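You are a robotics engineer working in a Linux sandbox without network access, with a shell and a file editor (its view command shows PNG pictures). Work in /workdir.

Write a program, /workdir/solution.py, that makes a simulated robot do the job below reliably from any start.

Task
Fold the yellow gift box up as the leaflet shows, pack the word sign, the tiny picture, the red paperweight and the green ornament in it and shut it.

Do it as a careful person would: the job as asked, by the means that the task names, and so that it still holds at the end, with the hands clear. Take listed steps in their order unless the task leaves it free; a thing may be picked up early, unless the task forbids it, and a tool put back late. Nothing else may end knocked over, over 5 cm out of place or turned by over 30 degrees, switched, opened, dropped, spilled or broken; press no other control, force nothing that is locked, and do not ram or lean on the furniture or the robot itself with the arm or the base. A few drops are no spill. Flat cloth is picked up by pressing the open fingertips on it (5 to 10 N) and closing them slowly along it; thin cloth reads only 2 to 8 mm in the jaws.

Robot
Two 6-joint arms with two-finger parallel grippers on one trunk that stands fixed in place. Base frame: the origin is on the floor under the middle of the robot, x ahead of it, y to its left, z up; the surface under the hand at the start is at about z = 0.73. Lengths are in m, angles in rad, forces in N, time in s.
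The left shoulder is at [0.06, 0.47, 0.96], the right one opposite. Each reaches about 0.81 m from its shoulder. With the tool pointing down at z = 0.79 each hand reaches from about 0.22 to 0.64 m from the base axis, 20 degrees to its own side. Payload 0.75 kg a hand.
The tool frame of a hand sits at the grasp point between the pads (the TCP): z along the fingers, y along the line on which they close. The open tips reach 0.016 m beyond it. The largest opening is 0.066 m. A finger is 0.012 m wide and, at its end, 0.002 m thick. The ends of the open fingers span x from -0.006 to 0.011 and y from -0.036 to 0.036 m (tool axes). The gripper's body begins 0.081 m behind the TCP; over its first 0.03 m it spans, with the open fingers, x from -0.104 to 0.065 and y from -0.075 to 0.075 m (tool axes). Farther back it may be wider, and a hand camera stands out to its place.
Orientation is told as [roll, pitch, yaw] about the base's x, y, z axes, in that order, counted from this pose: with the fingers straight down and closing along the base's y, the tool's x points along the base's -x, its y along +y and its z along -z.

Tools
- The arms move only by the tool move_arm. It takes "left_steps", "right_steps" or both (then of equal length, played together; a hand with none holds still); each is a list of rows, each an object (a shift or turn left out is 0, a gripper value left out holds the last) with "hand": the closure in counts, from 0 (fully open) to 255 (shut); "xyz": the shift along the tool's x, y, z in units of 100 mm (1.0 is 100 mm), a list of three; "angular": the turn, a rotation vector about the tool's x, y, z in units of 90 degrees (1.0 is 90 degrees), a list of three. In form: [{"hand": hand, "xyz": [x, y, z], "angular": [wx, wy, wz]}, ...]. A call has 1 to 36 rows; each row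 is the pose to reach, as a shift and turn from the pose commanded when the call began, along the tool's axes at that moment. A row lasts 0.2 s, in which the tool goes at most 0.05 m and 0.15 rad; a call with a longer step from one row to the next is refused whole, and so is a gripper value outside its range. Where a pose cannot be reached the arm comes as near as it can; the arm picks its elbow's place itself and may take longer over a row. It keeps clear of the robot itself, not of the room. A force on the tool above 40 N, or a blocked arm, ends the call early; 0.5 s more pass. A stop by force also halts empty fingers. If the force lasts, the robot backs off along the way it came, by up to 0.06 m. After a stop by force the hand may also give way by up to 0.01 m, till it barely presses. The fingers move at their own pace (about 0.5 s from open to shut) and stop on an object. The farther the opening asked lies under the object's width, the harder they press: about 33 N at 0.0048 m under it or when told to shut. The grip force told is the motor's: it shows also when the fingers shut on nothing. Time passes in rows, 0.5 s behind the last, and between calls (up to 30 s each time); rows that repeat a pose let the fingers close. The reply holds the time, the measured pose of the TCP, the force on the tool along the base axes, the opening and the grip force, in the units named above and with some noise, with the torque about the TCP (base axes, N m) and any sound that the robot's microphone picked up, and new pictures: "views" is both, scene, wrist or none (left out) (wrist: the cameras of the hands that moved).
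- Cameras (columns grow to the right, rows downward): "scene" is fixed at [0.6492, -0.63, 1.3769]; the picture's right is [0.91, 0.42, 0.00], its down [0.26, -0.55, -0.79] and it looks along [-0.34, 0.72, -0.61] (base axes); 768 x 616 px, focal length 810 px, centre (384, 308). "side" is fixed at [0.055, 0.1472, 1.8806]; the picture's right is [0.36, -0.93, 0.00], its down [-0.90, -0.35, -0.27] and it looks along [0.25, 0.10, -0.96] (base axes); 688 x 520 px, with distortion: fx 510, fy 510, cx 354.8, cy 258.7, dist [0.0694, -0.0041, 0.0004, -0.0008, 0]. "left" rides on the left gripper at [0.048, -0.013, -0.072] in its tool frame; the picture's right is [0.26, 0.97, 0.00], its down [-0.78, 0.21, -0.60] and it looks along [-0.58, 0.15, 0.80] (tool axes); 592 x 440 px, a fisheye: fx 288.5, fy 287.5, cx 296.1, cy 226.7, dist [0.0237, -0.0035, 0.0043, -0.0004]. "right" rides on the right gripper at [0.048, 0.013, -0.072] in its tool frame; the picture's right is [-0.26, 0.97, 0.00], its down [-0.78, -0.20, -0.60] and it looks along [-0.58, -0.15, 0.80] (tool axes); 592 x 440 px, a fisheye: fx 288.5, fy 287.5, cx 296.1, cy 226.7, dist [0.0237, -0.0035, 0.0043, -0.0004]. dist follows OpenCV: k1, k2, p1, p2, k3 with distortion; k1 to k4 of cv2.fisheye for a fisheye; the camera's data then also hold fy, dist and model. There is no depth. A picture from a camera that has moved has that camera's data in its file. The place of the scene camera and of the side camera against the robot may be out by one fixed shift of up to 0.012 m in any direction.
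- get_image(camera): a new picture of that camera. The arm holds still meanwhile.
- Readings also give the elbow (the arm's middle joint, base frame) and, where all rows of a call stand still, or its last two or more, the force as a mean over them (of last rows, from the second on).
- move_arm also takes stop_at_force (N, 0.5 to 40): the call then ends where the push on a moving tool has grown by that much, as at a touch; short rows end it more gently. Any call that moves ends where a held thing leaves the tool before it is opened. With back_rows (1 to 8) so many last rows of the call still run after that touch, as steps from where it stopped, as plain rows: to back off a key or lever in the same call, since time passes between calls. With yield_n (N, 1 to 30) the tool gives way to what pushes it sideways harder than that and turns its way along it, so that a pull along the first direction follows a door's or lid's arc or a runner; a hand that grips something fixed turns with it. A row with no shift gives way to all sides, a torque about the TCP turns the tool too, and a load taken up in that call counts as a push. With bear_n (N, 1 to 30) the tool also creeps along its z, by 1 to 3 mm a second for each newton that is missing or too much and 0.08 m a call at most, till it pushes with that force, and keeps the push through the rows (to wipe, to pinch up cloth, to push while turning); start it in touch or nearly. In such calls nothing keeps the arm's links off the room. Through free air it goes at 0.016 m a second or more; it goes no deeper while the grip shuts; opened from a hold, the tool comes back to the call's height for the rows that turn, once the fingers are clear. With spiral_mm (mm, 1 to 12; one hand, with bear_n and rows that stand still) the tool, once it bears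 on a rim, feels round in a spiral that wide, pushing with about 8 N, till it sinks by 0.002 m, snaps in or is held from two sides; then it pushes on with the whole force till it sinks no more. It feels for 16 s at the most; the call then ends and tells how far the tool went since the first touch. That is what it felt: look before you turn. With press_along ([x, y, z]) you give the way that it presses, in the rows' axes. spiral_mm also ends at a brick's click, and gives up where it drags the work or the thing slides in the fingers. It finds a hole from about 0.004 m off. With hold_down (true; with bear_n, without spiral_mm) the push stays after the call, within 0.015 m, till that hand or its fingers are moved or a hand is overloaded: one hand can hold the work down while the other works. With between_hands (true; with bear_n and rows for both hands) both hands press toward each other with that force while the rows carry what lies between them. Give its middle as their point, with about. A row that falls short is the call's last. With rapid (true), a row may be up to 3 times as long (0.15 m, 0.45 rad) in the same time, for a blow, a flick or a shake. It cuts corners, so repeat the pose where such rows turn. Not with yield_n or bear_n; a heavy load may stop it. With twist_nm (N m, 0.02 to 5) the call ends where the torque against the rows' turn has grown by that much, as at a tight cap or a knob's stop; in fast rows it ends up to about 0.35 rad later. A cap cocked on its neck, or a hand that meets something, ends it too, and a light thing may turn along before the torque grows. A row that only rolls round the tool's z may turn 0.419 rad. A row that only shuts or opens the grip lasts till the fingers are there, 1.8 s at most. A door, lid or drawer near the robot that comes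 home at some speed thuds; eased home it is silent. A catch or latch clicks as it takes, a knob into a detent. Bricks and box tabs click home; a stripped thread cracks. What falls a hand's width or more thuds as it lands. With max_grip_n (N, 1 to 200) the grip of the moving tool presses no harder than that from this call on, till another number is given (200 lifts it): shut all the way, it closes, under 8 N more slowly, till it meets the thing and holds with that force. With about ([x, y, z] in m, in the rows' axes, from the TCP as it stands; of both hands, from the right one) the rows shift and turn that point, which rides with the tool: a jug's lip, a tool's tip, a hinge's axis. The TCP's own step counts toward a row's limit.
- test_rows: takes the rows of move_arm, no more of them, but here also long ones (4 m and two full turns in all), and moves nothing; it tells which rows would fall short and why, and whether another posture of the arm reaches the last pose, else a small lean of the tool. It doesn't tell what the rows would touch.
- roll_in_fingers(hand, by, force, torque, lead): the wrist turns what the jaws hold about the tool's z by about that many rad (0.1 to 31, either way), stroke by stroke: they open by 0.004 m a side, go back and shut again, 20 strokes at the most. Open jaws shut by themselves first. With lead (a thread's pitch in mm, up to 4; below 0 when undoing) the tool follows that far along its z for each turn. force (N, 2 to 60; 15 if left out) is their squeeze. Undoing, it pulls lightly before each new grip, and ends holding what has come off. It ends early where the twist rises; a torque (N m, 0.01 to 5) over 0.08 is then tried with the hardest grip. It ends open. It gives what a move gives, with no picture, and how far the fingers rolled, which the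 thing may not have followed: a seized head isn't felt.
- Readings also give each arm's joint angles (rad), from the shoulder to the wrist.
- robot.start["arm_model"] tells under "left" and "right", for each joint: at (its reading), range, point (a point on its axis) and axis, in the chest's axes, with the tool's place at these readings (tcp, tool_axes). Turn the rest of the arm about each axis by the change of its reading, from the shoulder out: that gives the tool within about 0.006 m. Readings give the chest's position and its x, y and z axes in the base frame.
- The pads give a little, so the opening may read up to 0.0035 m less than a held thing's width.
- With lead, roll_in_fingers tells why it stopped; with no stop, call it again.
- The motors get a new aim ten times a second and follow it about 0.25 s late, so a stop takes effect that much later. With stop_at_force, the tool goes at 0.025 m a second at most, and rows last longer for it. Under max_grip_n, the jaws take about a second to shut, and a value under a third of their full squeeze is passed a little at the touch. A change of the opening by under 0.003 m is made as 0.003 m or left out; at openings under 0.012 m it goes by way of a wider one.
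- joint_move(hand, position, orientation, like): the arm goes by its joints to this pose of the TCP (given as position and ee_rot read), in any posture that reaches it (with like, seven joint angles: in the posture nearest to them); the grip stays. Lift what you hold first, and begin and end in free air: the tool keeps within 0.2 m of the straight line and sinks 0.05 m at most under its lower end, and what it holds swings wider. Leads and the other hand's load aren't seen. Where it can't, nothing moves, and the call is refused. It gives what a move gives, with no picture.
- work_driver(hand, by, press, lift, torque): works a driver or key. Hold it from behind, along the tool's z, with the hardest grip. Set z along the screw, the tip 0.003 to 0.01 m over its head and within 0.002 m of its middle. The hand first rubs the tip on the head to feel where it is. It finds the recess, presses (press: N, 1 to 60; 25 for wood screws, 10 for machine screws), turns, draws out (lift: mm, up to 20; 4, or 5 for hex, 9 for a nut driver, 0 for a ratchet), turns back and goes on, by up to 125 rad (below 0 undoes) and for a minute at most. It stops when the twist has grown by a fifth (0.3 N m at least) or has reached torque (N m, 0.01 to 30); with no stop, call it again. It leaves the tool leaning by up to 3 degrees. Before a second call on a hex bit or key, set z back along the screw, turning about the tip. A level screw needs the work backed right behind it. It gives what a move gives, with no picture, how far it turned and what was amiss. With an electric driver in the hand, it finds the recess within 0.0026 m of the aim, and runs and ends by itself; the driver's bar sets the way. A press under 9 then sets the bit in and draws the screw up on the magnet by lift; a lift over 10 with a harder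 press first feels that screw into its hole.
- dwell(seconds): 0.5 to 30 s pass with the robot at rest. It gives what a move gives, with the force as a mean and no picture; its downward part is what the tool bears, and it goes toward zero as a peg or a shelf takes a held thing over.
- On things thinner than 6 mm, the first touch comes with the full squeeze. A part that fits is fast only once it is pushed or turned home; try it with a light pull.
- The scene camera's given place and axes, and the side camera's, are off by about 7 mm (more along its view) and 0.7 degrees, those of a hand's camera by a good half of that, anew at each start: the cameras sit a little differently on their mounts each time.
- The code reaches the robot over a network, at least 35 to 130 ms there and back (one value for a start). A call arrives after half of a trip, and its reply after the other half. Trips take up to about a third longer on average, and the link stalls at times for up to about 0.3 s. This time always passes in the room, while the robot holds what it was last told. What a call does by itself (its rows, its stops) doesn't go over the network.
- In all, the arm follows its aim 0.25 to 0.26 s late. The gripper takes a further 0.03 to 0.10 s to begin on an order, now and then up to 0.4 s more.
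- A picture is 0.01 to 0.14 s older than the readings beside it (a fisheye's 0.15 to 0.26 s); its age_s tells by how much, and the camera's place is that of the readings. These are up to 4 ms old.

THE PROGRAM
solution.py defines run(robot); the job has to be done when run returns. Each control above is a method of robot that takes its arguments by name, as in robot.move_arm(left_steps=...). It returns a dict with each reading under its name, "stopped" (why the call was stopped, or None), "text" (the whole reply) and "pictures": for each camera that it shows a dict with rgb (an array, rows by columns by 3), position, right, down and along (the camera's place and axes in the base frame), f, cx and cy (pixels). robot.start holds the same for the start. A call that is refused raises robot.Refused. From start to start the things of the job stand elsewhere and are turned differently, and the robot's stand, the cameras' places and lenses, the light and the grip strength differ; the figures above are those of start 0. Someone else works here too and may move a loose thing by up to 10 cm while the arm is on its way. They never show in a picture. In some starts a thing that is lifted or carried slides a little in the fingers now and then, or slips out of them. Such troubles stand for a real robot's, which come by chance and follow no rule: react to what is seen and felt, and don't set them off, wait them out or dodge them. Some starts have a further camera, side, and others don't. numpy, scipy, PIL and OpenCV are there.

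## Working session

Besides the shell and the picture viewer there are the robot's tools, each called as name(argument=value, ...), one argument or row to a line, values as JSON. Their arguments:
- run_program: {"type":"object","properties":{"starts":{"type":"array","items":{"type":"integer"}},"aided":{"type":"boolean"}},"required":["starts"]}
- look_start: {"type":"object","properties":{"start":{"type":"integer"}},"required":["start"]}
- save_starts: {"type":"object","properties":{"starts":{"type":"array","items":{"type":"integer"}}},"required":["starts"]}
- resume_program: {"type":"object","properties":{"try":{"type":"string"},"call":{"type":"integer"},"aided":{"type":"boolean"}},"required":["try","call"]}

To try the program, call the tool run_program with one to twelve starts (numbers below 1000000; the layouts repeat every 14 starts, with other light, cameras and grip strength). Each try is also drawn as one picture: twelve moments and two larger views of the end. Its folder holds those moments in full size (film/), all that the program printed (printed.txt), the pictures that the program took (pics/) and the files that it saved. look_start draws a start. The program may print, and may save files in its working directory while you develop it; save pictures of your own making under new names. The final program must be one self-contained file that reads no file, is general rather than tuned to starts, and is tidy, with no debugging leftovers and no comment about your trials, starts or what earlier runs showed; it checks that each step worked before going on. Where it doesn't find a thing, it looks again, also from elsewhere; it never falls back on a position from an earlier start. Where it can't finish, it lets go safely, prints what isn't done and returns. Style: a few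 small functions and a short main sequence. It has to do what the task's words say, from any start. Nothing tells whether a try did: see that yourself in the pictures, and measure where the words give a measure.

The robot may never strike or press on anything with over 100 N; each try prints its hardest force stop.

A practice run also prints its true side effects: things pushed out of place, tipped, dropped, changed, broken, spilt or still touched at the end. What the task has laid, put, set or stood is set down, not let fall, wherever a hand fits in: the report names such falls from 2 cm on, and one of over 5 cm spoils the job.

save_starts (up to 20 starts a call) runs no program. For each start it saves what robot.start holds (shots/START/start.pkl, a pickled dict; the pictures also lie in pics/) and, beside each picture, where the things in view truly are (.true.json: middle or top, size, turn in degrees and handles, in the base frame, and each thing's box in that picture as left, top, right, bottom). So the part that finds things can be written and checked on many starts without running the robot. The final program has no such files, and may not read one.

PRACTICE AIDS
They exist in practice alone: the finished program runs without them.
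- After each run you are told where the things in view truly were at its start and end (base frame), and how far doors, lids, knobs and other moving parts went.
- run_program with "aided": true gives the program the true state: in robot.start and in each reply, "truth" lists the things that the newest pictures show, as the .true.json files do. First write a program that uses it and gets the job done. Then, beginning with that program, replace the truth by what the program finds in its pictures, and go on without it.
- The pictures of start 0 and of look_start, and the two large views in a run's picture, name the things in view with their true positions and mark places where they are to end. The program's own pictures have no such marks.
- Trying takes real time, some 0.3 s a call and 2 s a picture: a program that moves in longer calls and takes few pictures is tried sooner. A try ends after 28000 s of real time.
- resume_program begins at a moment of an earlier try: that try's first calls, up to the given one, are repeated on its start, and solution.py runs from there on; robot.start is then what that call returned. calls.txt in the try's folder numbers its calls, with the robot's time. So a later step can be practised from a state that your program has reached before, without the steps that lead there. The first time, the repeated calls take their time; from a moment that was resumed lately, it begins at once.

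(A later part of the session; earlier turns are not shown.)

```bash
cd /workdir && ls && wc -l *.py
```

```text
__pycache__
agg.py
an1.py
an2.py
an3.py
an4.py
an5.py
an6.py
an7.py
an8.py
an9.py
cal5.pkl
calls.py
core.py
dev.py
dry.py
fit0.py
fit1.py
fit2.py
geo.py
item.py
lay.py
lib.py
mont.py
off.py
ops.py
ov.py
pack.py
pics
plot.py
rig.py
runs
scan.py
see.py
shots
sol_tuck.py
solution.py
start0
t1.py
t2.py
t3.py
t4.py
t5.py
track.py
    19 agg.py
    22 an1.py
     7 an2.py
    21 an3.py
    16 an4.py
    11 an5.py
    11 an6.py
    11 an7.py
    27 an8.py
    16 an9.py
     6 calls.py
   140 core.py
    72 dev.py
     3 dry.py
    46 fit0.py
    41 fit1.py
    26 fit2.py
    28 geo.py
    42 item.py
    21 lay.py
    75 lib.py
    14 mont.py
    12 off.py
   372 ops.py
    34 ov.py
    99 pack.py
    13 plot.py
   178 rig.py
    15 scan.py
   137 see.py
     6 sol_tuck.py
    13 solution.py
     6 t1.py
    11 t2.py
    15 t3.py
    13 t4.py
    14 t5.py
    68 track.py
  1681 total
```

```bash
cd /workdir && cat rig.py
```

```text
import re, numpy as np, cv2
from scipy.spatial.transform import Rotation
from scipy.optimize import least_squares
from scipy.ndimage import map_coordinates, gaussian_filter
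from numpy.linalg import inv, norm
np.set_printoptions(precision=3,suppress=True,linewidth=200)
TABLE = 0.73
DOWN = np.diag([-1.0, 1, -1])
SIDE = {'left': -1, 'right': 1}
TIP = np.array([0, 0, 16.0])
STIFFNESS = np.array([70, 280, 330, 32, 130, 30.0])
SAG = np.array([[0, 22, -13, 0, 8, 0], [0, -60, 35, 0, -20, 0]]) / 1000
DEADBAND = np.array([[1.4, 3.5, 7.5, 3.7, 3.2, 1.5], [0, 23, 0, 0, 0, 0]]) / 1000
LIMIT = np.array([[-3.1, 3.1], [-1.8, 1.25], [-0.15, 3.1], [-3.1, 3.1], [-1.85, 2.2], [-3.1, 3.1]])
class Trouble(Exception):
    pass
def sin(a): return np.sin(np.radians(a))
def cos(a): return np.cos(np.radians(a))
def turn(axis, angle): return Rotation.from_rotvec(np.asarray(axis, float) * angle).as_matrix()
def rx(a): c,s=np.cos(a),np.sin(a); return np.array([[1,0,0],[0,c,-s],[0,s,c]])
def ry(a): c,s=np.cos(a),np.sin(a); return np.array([[c,0,s],[0,1,0],[-s,0,c]])
def rz(a): c,s=np.cos(a),np.sin(a); return np.array([[c,-s,0],[s,c,0],[0,0,1]])
def pose(p, R=np.eye(3)):
    T = np.eye(4); T[:3, :3] = R; T[:3, 3] = p; return T
def twist(x): return pose(x[:3], turn(x[3:], 1))
def unit(v): return np.asarray(v, float) / norm(v)
def wrap(a): return (a + np.pi) % (2 * np.pi) - np.pi
def rotvec(R): return Rotation.from_matrix(R).as_rotvec()
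def apply(T, P): return np.asarray(P) @ T[:3, :3].T + T[:3, 3]
def aim(z, back):
    """Tool axes with the fingers along z and the big camera block towards back."""
    z = unit(z); x = -unit(np.asarray(back) - np.dot(back, z) * z)
    return np.array([x, np.cross(z, x), z]).T
def blend(A, B, t):
    return pose(A[:3, 3] * (1 - t) + B[:3, 3] * t, A[:3, :3] @ turn(rotvec(A[:3, :3].T @ B[:3, :3]), t))
def gap(A, B): return norm(A[:3, 3] - B[:3, 3]), norm(rotvec(A[:3, :3].T @ B[:3, :3]))
def shoulder(name): return np.array([0.06, -0.47 * SIDE[name], 0.96])
def chain(name, q):
    s=SIDE[name]; p=shoulder(name); R=rz(s*q[0]); P=[p,p]; A=[s*R[:,2],R[:,1]]
    R=R@ry(q[1]); p=p+R@[0.06,0,0.3]; P.append(p); A.append(R[:,1])
    R=R@ry(q[2]); p=p+R@[0,0,0.3]; P.append(p); A.append(s*R[:,2])
    R=R@rz(s*q[3]); P.append(p); A.append(R[:,1])
    R=R@ry(q[4]); P.append(p); A.append(s*R[:,2])
    return pose(p+R@[0,0,0.2],R@rz(s*q[5])),np.array(P),np.array(A)
def fk(name, q): return chain(name, q)[0]
def ik(name, T, near=None):
    s=SIDE[name]; w=T[:3,3]-0.2*T[:3,2]-shoulder(name); a=np.arctan2(w[1],w[0]); r=np.hypot(*w[:2]); d=norm(w)
    L=np.hypot(.06,.3); o=np.arctan2(.06,.3)
    if d>L+.299: raise Trouble('out of reach of the %s arm: %s'%(name,T[:3,3]))
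    q2=np.arctan2(r,w[2])-np.arccos((L*L+d*d-.09)/(2*L*d))-o
    q4=np.pi-np.arccos((L*L+.09-d*d)/(2*L*.3))+o
    M=(rz(a)@ry(q2+q4)).T@T[:3,:3]
    b=np.arccos(np.clip(M[2,2],-1,1)); u=np.arctan2(M[1,2],M[0,2]); v=np.arctan2(M[2,1],-M[2,0])
    c=[np.array([s*a,q2,q4,s*u,b,s*v]),np.array([s*a,q2,q4,s*wrap(u+np.pi),-b,s*wrap(v+np.pi)])]
    return c[0] if near is None else min(c,key=lambda q:np.abs(wrap(q-near)).sum())
def read_pose(reply, name):
    return pose(reply[name+'_position'],Rotation.from_euler('xyz',reply[name+'_ee_rot']).as_matrix()@DOWN)
def counts(opening): return int(round(255 * (1 - opening / 66)))
class Arm:
    def __init__(self, name, reply):
        self.name = name
        self.offset = np.zeros(6); self.mount = np.zeros(6)
        self.command = read_pose(reply, name)
        self.bias = np.zeros(6); self.way = np.zeros(6); self.load = np.zeros(6); self.grip = 0; self.unsure = False
        self.read(reply); self.goal = self.q; self.sag = np.zeros(6)
    def read(self, reply):
        rough = np.array(reply[self.name + '_joint angles'])[[0, 1, 3, 4, 5, 6]]
        try: self.q = ik(self.name, read_pose(reply, self.name), rough)
        except Trouble: self.q = rough
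        if np.abs(self.q - rough).max() > 0.01: self.q = rough
        self.force = np.array(reply[self.name + '_wrist_force']); self.opening = reply[self.name + '_opening'] * 1000
    @property
    def pose(self): return fk(self.name, self.q + self.offset)
    def orders(self, poses, forces=None, point=TIP):
        """Joint orders that bring the true tool through the poses while it exerts the forces."""
        q = self.q if forces is None else self.goal; start = self.load; out = []
        for i, T in enumerate(poses):
            before = q
            q = ik(self.name, T, q + self.offset) - self.offset
            _, P, A = chain(self.name, q)
            if forces is None: self.load = start * max(0, 1 - (i + 1) / min(3, len(poses)))
            else: self.load = np.cross(A, apply(T, np.asarray(point) / 1000) - P) @ forces[i] / STIFFNESS
            self.way = np.clip(self.way + (q - before) / 0.0012, -1, 1)
            reach = np.array([1, np.hypot(*(P[4] - P[0])[:2])]); self.sag = reach @ SAG + self.bias
            out.append(q + self.load + self.sag + self.way * (reach @ DEADBAND))
        self.goal = q
        return out
def between(A, poses, step):
    """The poses with points added, at most step (mm) apart."""
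    out = []
    for B in poses:
        d, a = gap(A, B); n = max(1, int(np.ceil(max(d * 1000 / step, a / min(0.1, step * 0.008)) - 1e-6)))
        out += [blend(A, B, (i + 1) / n) for i in range(n)]; A = B
    return out
class Rig:
    def __init__(self, robot):
        self.robot = robot; self.reply = robot.start
        self.left, self.right = self.arms = [Arm(name, robot.start) for name in SIDE]
    def take(self, reply):
        self.reply = reply
        for arm in self.arms:
            arm.read(reply)
            if reply['stopped'] and 'measured one' in reply['stopped']:
                arm.command = read_pose(reply, arm.name); arm.load = np.zeros(6)
        return reply
    def play(self, orders, grips=None, **options):
        """Sends joint orders, {arm: [q, ...]}, as rows. False if the move was stopped."""
        last = {arm: arm.command for arm in orders}; rows = []; hands = []
        for i in range(max(map(len, orders.values()))):
            new = {arm: fk(arm.name, Q[min(i, len(Q) - 1)]) for arm, Q in orders.items()}
            n = int(max(max(np.divide(gap(last[arm], new[arm]), (0.048, 0.145))) for arm in orders)) + 1
            rows += [{arm: blend(last[arm], new[arm], (k + 1) / n) for arm in orders} for k in range(n)]; last = new
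            hands += [grips and grips[min(i, len(grips) - 1)]] * n
        while rows:
            steps = {}; done = min(36, len(rows))
            for arm in orders:
                shifts = [inv(arm.command) @ row[arm] for row in rows[:done]]
                steps[arm.name + '_steps'] = [dict(hand=arm.grip if hand is None or arm is not next(iter(orders)) else hand, xyz=(S[:3, 3] * 10).tolist(), angular=(rotvec(S[:3, :3]) / (np.pi / 2)).tolist()) for S, hand in zip(shifts, hands)]
            reply = self.robot.move_arm(**steps, **options)
            for arm in orders: arm.command = rows[done - 1][arm]
            if self.take(reply)['stopped']:
                if 'left the tool' not in reply['stopped']: raise Trouble('the arm was stopped by force')
                done = int(re.search(r'row (\d+)', reply['stopped']).group(1)) - 1; self.lost = True
                rows[done:done] = [{arm: blend(arm.command, rows[done][arm], t) for arm in orders} for t in (0.33, 0.67)]; hands[done:done] = hands[done:done + 1] * 2
            if 'out of reach' in reply['text']:
                for arm in orders: arm.command = fk(arm.name, arm.q + arm.sag); arm.load = np.zeros(6); arm.unsure = True
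                raise Trouble('the arm fell short')
            rows, hands = rows[done:], hands[done:]
    def go(self, arm, *poses, step=15, grip=None, rest=1, free=True, **options):
        path = between(arm.pose, poses, step)
        if step > 6:
            A, B = ([arm.pose] + path)[-2:]; path[-1:] = [blend(A, B, t) for t in (0.6, 0.9, 1)]
        if grip is not None: arm.grip = grip
        start = arm.q; Q = arm.orders(path)
        self.play({arm: Q + Q[-1:] * rest}, **options)
        miss = arm.goal - arm.q
        if free and rest and np.abs(miss).max() < 0.03: arm.bias = arm.bias + miss * np.where(np.abs(arm.q - start) > 0.004, 0.45, 0.15)
    def fly(self, arm, T, **options):
        if arm.unsure:
            C = arm.command; arm.unsure = False
            self.take(self.robot.joint_move(hand=arm.name, position=C[:3, 3].tolist(), orientation=Rotation.from_matrix(C[:3, :3] @ DOWN).as_euler('xyz').tolist(), like=np.insert(arm.q, 2, 0).tolist()))
        a, b = arm.q + arm.offset, ik(arm.name, T)
        n = int(max(np.abs(b - a).max() / 0.09, gap(arm.pose, T)[0] / 0.035)) + 1
        return self.go(arm, *[fk(arm.name, a + (b - a) * (i + 1) / n) for i in range(n)], step=45, **options)
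    def push(self, arm, force, point=TIP):
        """Builds up a force where the tool stands."""
        Q = arm.orders([arm.pose] * 3, [np.asarray(force) * t for t in (0.34, 0.67, 1)], point)
        return self.play({arm: Q + Q[-1:]})
    def wait(self, seconds): self.take(self.robot.dwell(seconds=seconds))
    def picture(self, camera): return self.robot.get_image(camera=camera)['pictures'][camera]
class Frame:
    """A frame on the table; points in it are in mm."""
    def __init__(self, x, y, yaw): self.x, self.y, self.yaw = x, y, yaw; self.T = pose([x, y, TABLE], rz(yaw))
    def point(self, p): return apply(self.T, np.asarray(p) / 1000)
    def way(self, v): return self.T[:3, :3] @ v
    def tool(self, p, R, point=TIP): return self.T @ pose((np.asarray(p) - R @ point) / 1000, R)
    def place(self, arm, point=TIP): return apply(inv(self.T) @ arm.pose, np.asarray(point) / 1000) * 1000
def block(x, y, z, step=12):
    axes = [np.linspace(a, b, int((b - a) / step) + 2) for a, b in (x, y, z)]
    P = np.stack(np.meshgrid(*axes), -1).reshape(-1, 3)
    return P[((P == P.min(0)) | (P == P.max(0))).any(1)]
PALM = np.vstack([block((-22, 18), (-77, 77), (-100, -75)), block((-40, 22), (-32, 32), (-230, -100), 16),
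                  block((-120, -40), (-23, 23), (-140, -96), 16), block((18, 65), (-22, 22), (-95, -70), 16)])
FINGER = np.array([(x * (6 + 21 * t), y, 16 - 64 * u) for u in np.arange(0, 1.45, 0.12) for t in [min(u, 1)] for x in (-1, 0, 1) for y in (4 * t, 2 + 26 * t)])
RING = np.array([(cos(a), sin(a)) for a in range(0, 360, 45)]) * 0.03
def hull(arm, q, opening=0):
    """Points on the hand and forearm at the true joint angles q."""
    T, P, A = chain(arm.name, q); finger = FINGER + (0, opening / 2, 0)
    forearm = np.linspace(P[2], P[3], 14)[:, None] + RING @ [A[2], np.cross(A[2], A[3])]
    return np.vstack([apply(T, np.vstack([finger, finger * (1, -1, 1), PALM]) / 1000), forearm.reshape(-1, 3)])
def sweep(arm, poses, opening=0):
    """The points that the arm covers at the poses, and the room (mm) left to its limits, the table and the robot's shelf."""
    try: Q = np.array([ik(arm.name, T) for T in poses])
    except Trouble: return None, -np.inf
    points = np.array([hull(arm, q, opening) for q in Q]); body = points[:, 2 * len(FINGER):].reshape(-1, 3)
    joints = min((Q - LIMIT[:, 0]).min(), (LIMIT[:, 1] - Q).min(), Q[:, 4].min() - 0.03, Q[:, 2].min() - 0.45, 1.5 - np.abs(np.diff(Q, axis=0)).max(initial=0))
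    points = points.reshape(-1, 3); shelf = np.maximum(points[:, 0] - 0.175, points[:, 2] - 0.85).min()
    return points, min(joints * 150, shelf * 1000, (body[:, 2].min() - TABLE) * 1000)
```

```bash
cd /workdir && cat pack.py; cat dev.py; cat sol_tuck.py
```

```text
from ops import *
BOARD = 9
ITEMS = {'tiny picture': ((52, 52, 19), (-45, 22)), 'red paperweight': ((36, 36, 24), (54, 20)), 'green ornament': ((46, 46, 22), (9, 22)), 'word sign': ((84, 26, 22), (0, -29))}
def solid(name, place, floor):
    l, w, h = ITEMS[name][0]; return place.point(block((-l / 2, l / 2), (-w / 2, w / 2), (floor, floor + h), 5))
def grip_pose(place, floor, spin, pitch, roll, opening):
    R = rz(np.radians(spin)) @ rx(np.radians(roll)) @ ry(np.radians(pitch)) @ DOWN
    return place.tool((0, 0, floor + 3 + opening / 2 * abs(sin(roll)) + 6 * abs(sin(pitch))), R, TIP - Z * 5 * (pitch != 0)) if 0 else place.tool((0, 0, floor + 8 + max(0, opening / 2 * abs(sin(roll)) - 2)), R, TIP - Z * 5)
def room_for(arm, T, opening, tree):
    P, room = sweep(arm, [T, pose(Z * 0.07) @ T], opening)
    return room if room < 0 else min(room, 20, 3 * distance(tree, P))
def plan_pack(g, box, name, place, others, packed):
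    (l, w, h), slot = ITEMS[name]; arm = g.right; best = (0,); spins = range(0, 360, 180 if l > w else 45 if 'ornament' in name else 90)
    goal = Frame(*box.point((*slot, 0))[:2], box.yaw); there = cKDTree(np.vstack([walls(box).data] + packed)); here = cKDTree(np.vstack([[0, 0, 0]] + others))
    for pitch in (0, 10, -10, 20, -20, 30, -30):
        picks = [(room_for(arm, T, min(66, w + 24), here) - abs(roll) / 2, T, spin, roll) for spin in spins for roll in (0, 8, -8, 16, -16, 23, -23, 30, -30) for T in [grip_pose(place, BOARD, spin, pitch, roll, w + 20)]]
        puts = [(room_for(arm, T, w + 7, there) - abs(roll) / 2, T, spin, roll) for spin in spins for roll in (0, 6, -6, 12, -12) for T in [grip_pose(goal, CARD, spin, pitch, roll, w + 7)]]
        a, b = (max(c, key=lambda c: c[0]) for c in (picks, puts)); score = min(a[0], b[0]) + (a[0] + b[0]) / 10 - abs(pitch) / 8
        if score > best[0]: best = (score, a[1], b[1], (pitch, a[0], a[2:], b[0], b[2:]))
    print('  plan', name, best[0], best[-1]); return best[1], best[2], goal
def true_item(g, name):
    t = g.truth[name]; return Frame(t['centre'][0] + 0.004, t['centre'][1] + 0.006, np.radians(t['yaw'] + 1.5))
def pack(g, box, names=ITEMS):
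    arm = g.right; packed = []; todo = list(names)
    while todo:
        name = todo.pop(0); place = true_item(g, name); w = ITEMS[name][0][1]
        if g.robot: look(g, arm, place.point((0, 0, 20)), height=0.17, tilt=25)
        A, B, goal = plan_pack(g, box, name, place, [solid(n, true_item(g, n), BOARD) for n in todo], packed)
        descend(g, arm, A, counts(min(66, w + 24))); g.go(arm, A, step=3); g.go(arm, A, grip=255, rest=3, free=False); print('  grip %.1f' % arm.opening)
        g.go(arm, pose(Z * 0.09) @ A, views='wrist', rest=3)
        if g.robot and arm.opening < 8: todo.insert(0, name); continue
        g.fly(arm, pose(Z * 0.085) @ B, views='wrist'); g.go(arm, pose(Z * 0.02) @ B); g.go(arm, pose(Z * 0.001) @ B, step=5); held = arm.opening
        g.go(arm, B, grip=counts(w + 9), rest=2, free=False); rise(g, arm, 80, views='wrist'); packed.append(solid(name, goal, CARD))
        t = g.truth[name]; print('  ', held, (apply(inv(box.T), np.add(t['centre'], (.004, .006, 0))) * 1000).round(), t['yaw'], t['tilt'], g.info())
    park(g, arm)

def swing_lid2(g, box):
    arm, (R, _), other, T, _ = plan_swing(g, box)
    park(g, arm); clamp(g, other, T); bear(g, other, [T] * 3, [-Z * f for f in (4, 8, 12)], TIP)
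    box = locate(g, box, ['back', 'lid'], (0, 120, 30), height=.22)
    under, swing, down = ([box.tool(p, R, toe(R)) for p in part] for part in shut_path(box))
    descend(g, arm, under[0], 255); g.go(arm, *under, step=6, free=False); g.go(arm, *swing[:8], free=False, rest=0)
    g.go(arm, *swing[8:], step=8, free=False); g.wait(10); print(g.see(), g.info())
    g.go(other, T, step=3, free=False); g.go(other, T, grip=counts(20), rest=3, free=False); print(g.see(), g.info()); g.go(other, T @ pose(-Z * 0.02), pose(box.way(X * 0.06 + Z * 0.03)) @ T @ pose(-Z * 0.04)); print(g.see(), g.info())
    g.go(arm, *down, step=8, free=False); print(g.see(), g.info()); box.angles.update(back=89, lid=62); return box

class Strut:
    """A fingertip that keeps its place along one direction by pushing as hard as that takes."""
    def __init__(self, arm, point, way, most=14): self.arm, self.point, self.way, self.most, self.force = arm, np.array(point), way, most, 0.0
    def orders(self, T, extra=0, rows=3):
        self.T = T; return self.arm.orders([T] * rows, [self.way * self.force + extra] * rows, self.point)
    def learn(self):
        _, P, A = chain(self.arm.name, self.arm.q); p = self.point / 1000; lever = np.cross(A, apply(self.arm.pose, p) - P) @ self.way
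        self.lag = (apply(self.T, p) - apply(self.arm.pose, p)) @ self.way
        self.force = np.clip(self.force + 0.8 * self.lag / (lever ** 2 / STIFFNESS).sum(), 0, self.most)
def tuck_in(g, box):
    arm, (at, x, _), other, R, _ = plan_tuck(g, box); tip = (0, -33 * np.sign(at(0, 0)[:3, 1] @ box.way(Y)), 16)
    def tell_(t=''): g.see(arm.name); g.see(); print(t, g.angles(), g.info(), box.place(arm, tip).round(), box.place(other, toe(R)).round())
    g.fly(arm, at(-84, 140), grip=0, rest=2)
    if g.robot: box = track(box, [snap(g, arm)], ['lid']); assert box.share>.6; print('seen',box.x,box.y,np.degrees(box.yaw),box.angles['lid'],box.share,g.info(),g.angles())
    arm, (at, x, _), other, R, _ = plan_tuck(g, box)
    g.go(arm, at(-84, 95)); g.go(arm, at(-84, 66), step=5, free=False); rise(g, other)
    back = lambda y: box.tool((x, y, 28), R, toe(R)); descend(g, other, back(92), 255); g.go(other, back(92), back(75), step=5, free=False); tell_('backed'); g.mark('backed')
    push, stay = Strut(arm, tip, box.way(Y)), Strut(other, toe(R), box.way(-Y))
    def both(y, z, press):
        g.play({arm: push.orders(at(y, z), -Z * press), other: stay.orders(back(72))}); push.learn(); stay.learn()
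        print('  (%d %d) F %.1f %.1f lag %.1f %.1f z %.1f' % (y, z, push.force, stay.force, push.lag * 1000, stay.lag * 1000, box.place(arm, tip)[2]))
    for y in (-79, -74, -70, -67, -64, -61, -58, -56, -56): both(y, np.interp(y, (-84, -56), (62, 54)), 2)
    tell_('pushed')
    for z in (51, 48, 46, 46): both(-57, z, 4)
    tell_('in')
    for y, z, t in ((-61, 46, 0.5), (-66, 47, 0.3), (-72, 48, 0), (-78, 49, 0)):
        push.force *= t; stay.force *= t; both(y, z, 4)
    tell_('let go'); bear(g, arm, [at(-78, z) for z in (46, 43, 40, 37, 35, 35)], [-Z * f for f in (4, 5, 6, 8, 10, 12)], TIP); g.wait(5); tell_('pressed')
    g.go(other, back(92), step=8, free=False); rise(g, other); park(g, other); rise(g, arm); tell_('off'); g.wait(30); tell_('later')
def on_tuck(lid, tuck, r=16): return apply(folded({'back': 90, 'lid': lid, 'tuck': tuck})['tuck'], (0, 241 + r, 0))[1:]
def tuck_in(g, box):
    arm, (_, x, (_, _, cant)), other, R, _ = plan_tuck(g, box); tip = (0, -33 * np.sign(lean(Y, 0, X)[1, 1]), 16)
    at = lambda y, z, tilt: box.tool((x, y, z + 2), lean(Y, tilt, X) @ ry(np.radians(cant)), tip)
    def tell_(t=''): g.see(arm.name); g.see(); print(t, g.angles(), g.info(), box.place(arm, tip).round(), box.place(other, toe(R)).round())
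    g.fly(arm, at(-84, 140, 6), grip=0, rest=2)
    if g.robot: box = track(box, [snap(g, arm)], ['lid']); assert box.share>.6
    g.go(arm, at(-78, 95, 2)); g.go(arm, at(-78, 70, 2), step=5, free=False); rise(g, other)
    back = lambda y: box.tool((x, y, 28), R, toe(R)); descend(g, other, back(92), 255); g.go(other, back(92), back(73), step=5, free=False); tell_('backed'); g.mark('backed')
    push, stay = Strut(arm, tip, box.way(Y)), Strut(other, toe(R), box.way(-Y))
    def both(y, z, tilt, press):
        g.play({arm: push.orders(at(y, z, tilt), -Z * press), other: stay.orders(back(73))}); push.learn(); stay.learn()
        print('  (%d %d) F %.1f %.1f lag %.1f %.1f z %.1f' % (y, z, push.force, stay.force, push.lag * 1000, stay.lag * 1000, box.place(arm, tip)[2] - 2))
    both(-71, 68, 2, 1)
    for t, tilt in ((70, 2), (77, 2), (84, 3), (90, 4), (96, 6), (101, 8), (101, 10)): both(*on_tuck(72, t), tilt, 1)
    tell_('pushed')
    for l in (74, 76, 78, 80, 81): both(*on_tuck(l, 101), 10 - (l - 72) / 3, 2)
    tell_('in')
    y, z = on_tuck(81, 101)
    for d, tilt, t in ((0, 3, 1), (3, 3, 0.5), (6, 2, 0), (8, 0, 0)):
        push.force *= t; stay.force *= t; both(y - d, z, tilt, 3)
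    tell_('let go'); rear = (0, -tip[1], 16); down = [box.tool((x, y + 58, h), lean(Y, tilt, X) @ ry(np.radians(cant)), rear) for h, tilt in ((48, -3), (46, -6), (44, -8), (43, -8), (43, -8))]
    bear(g, arm, down, [-Z * f for f in (4, 6, 8, 10, 12)], rear); g.wait(5); tell_('pressed')
    g.go(other, back(92), step=8, free=False); rise(g, other); park(g, other); rise(g, arm); tell_('off'); g.wait(30); tell_('later')
import pickle, copy, traceback
from rig import *
from scipy.spatial import cKDTree
from see import *
def _box(x,y,z,d=8):
    g=np.stack(np.meshgrid(*[np.linspace(a,b,max(2,int((b-a)/d)+1)) for a,b in (x,y,z)]),-1).reshape(-1,3); return g
BODY=np.vstack([_box((-22,18),(-77,77),(-100,-75)),_box((-40,22),(-32,32),(-215,-100),12),_box((-120,-40),(-23,23),(-140,-96),11),_box((18,65),(-22,22),(-95,-70),11)])
def cloud(name,q,opening):
    T,P,A=chain(name,q); F=[]
    for z in np.arange(16,-76,-6):
        t=min(1,(16-z)/64); F+=[(x*(6+21*t),s*(opening/2+y),z) for x in(-1,0,1) for s in(-1,1) for y in(4*t,2+26*t)]
    return apply(T,np.vstack([F,BODY])/1e3),np.linspace(P[2],P[3],20)
def clear(a,b):
    (A,fa),(B,fb)=a,b; t=cKDTree(A)
    return 1e3*min(t.query(B)[0].min(),t.query(fb)[0].min()-.035,cKDTree(B).query(fa)[0].min()-.035,cKDTree(fa).query(fb)[0].min()-.07)
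class Dev(Rig):
    def __init__(s,robot,run=None):
        super().__init__(robot); s.log=[]; s.truth={}; s.pics=[]; s.mem={}
        if run:
            L=pickle.load(open('/workdir/runs/%s/log.pkl'%run,'rb')); t=robot.start['time']
            k=max(i for i in range(len(L)) if abs(L[i]['time']-t)<=min(abs(l['time']-t) for l in L)+1e-6); s.log=L[:k+1]; print('restored',k,L[k]['time'],t,L[k].get('tag'))
            for a in s.arms: a.__dict__.update(L[k]['arms'][a.name])
            s.truth=L[k]['truth']; s.mem=L[k]['mem']; s.est=s.mem['box']
        else: s.note(robot.start)
    def note(s,r,tag=None):
        s.mem['box']=getattr(s,'est',None)
        for t in r.get('truth',[]): s.truth[t['name'].replace('yellow gift box ','')]=t
        s.log.append(dict(time=r.get('time',s.reply['time']),arms={a.name:dict(a.__dict__) for a in s.arms},truth=dict(s.truth),mem=copy.deepcopy(s.mem),tag=tag))
        if r.get('pictures'): s.pics.append(dict(s.log[-1],pictures=r['pictures'],reply={k:v for k,v in s.reply.items() if k not in('pictures','text','truth')},now=r.get('truth')))
    def mark(s,tag): s.mem['box']=getattr(s,'est',None); s.log.append(dict(s.log[-1],arms={a.name:dict(a.__dict__) for a in s.arms},mem=copy.deepcopy(s.mem),tag=tag)); print('== %s at %.1f s'%(tag,s.log[-1]['time']))
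    def take(s,r):
        super().take(r); s.note(r)
        extra=[l for l in r['text'].split('\n') if not l.strip().startswith(('left_','right_','time','chest','left joints','right joints','stops so far','hardest press'))]
        if extra: print('   >> %.0fs'%r['time'],' | '.join(extra)[:260])
        return r
    def play(s,orders,**kw):
        N=max(map(len,orders.values())); m=1e9
        for i in list(range(0,N,3))+[N-1]:
            m=min(m,clear(*[cloud(a.name,(orders[a][min(i,len(orders[a])-1)]-a.load-a.sag if a in orders else a.q)+a.offset,a.opening) for a in s.arms]))
        if m<12: print('   !! hands within %.0f mm at %.0fs'%(m,s.reply['time']))
        for a,Q in orders.items():
            Q=np.array(Q)
            if np.abs(Q[:,4]).min()<.15 or (Q<LIMIT[:,0]).any() or (Q>LIMIT[:,1]).any(): print('   !! joints',a.name,Q.min(0),Q.max(0))
        return s.send(orders,**kw)
    def send(s,orders,**kw): return Rig.play(s,orders,**kw)
    def picture(s,camera):
        r=s.robot.get_image(camera=camera); s.note(r); return r['pictures'][camera]
    def see(s,cam='scene'): s.picture(cam); return s.angles()
    def angles(s): return ' '.join('%s=%.0f'%(''.join(w[0] for w in k.split()).upper() if k!='lid' else 'LID',t['now']) for k,t in sorted(s.truth.items()) if abs(t.get('now',0))>.5 and not any(w in k for w in getattr(s,'hide',())))
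    def box(s):
        t=s.truth['yellow gift box']; return Box(*t['centre'][:2],np.radians(t['yaw']))
    def info(s):
        t=s.truth['yellow gift box']; return '%s %s tilt %s'%(t['centre'],t['yaw'],t['tilt'])
    def save(s): pickle.dump(s.log,open('log.pkl','wb')); pickle.dump(s.pics,open('pics.pkl','wb'))
def drive(robot,main,run=None):
    g=Dev(robot,run)
    try: main(g)
    except Exception as e: print('FAILED',repr(e),[(f.name,f.lineno) for f in traceback.extract_tb(e.__traceback__)])
    finally: g.save()

class Dry(Dev):
    """Follows the orders perfectly, to check plans offline."""
    def __init__(s,run,tag):
        L=pickle.load(open('/workdir/runs/%s/log.pkl'%run,'rb')); l=[l for l in L if l['tag']==tag][0]
        st=pickle.load(open('/workdir/shots/1/start.pkl','rb')); s.left,s.right=s.arms=[Arm(n,st) for n in SIDE]; s.robot=None; s.reply=dict(time=0)
        for a in s.arms: a.__dict__.update(l['arms'][a.name])
        s.truth=l['truth']; s.mem=l['mem']; s.est=s.mem['box']; s.log=[l]
    def send(s,orders,**kw):
        for a in orders: a.q=a.goal; a.opening=66*(1-a.grip/255)
        s.reply['time']+=1
    def picture(s,c): pass
    def wait(s,t): pass
import sys; sys.path.insert(0,'/workdir')
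from dev import *; from pack import *
def run(robot): drive(robot,main,'066_start1')
def main(g):
    g.hide=['front','top','inner','ear','side']; box=g.est
    tuck_in(g,box)
```

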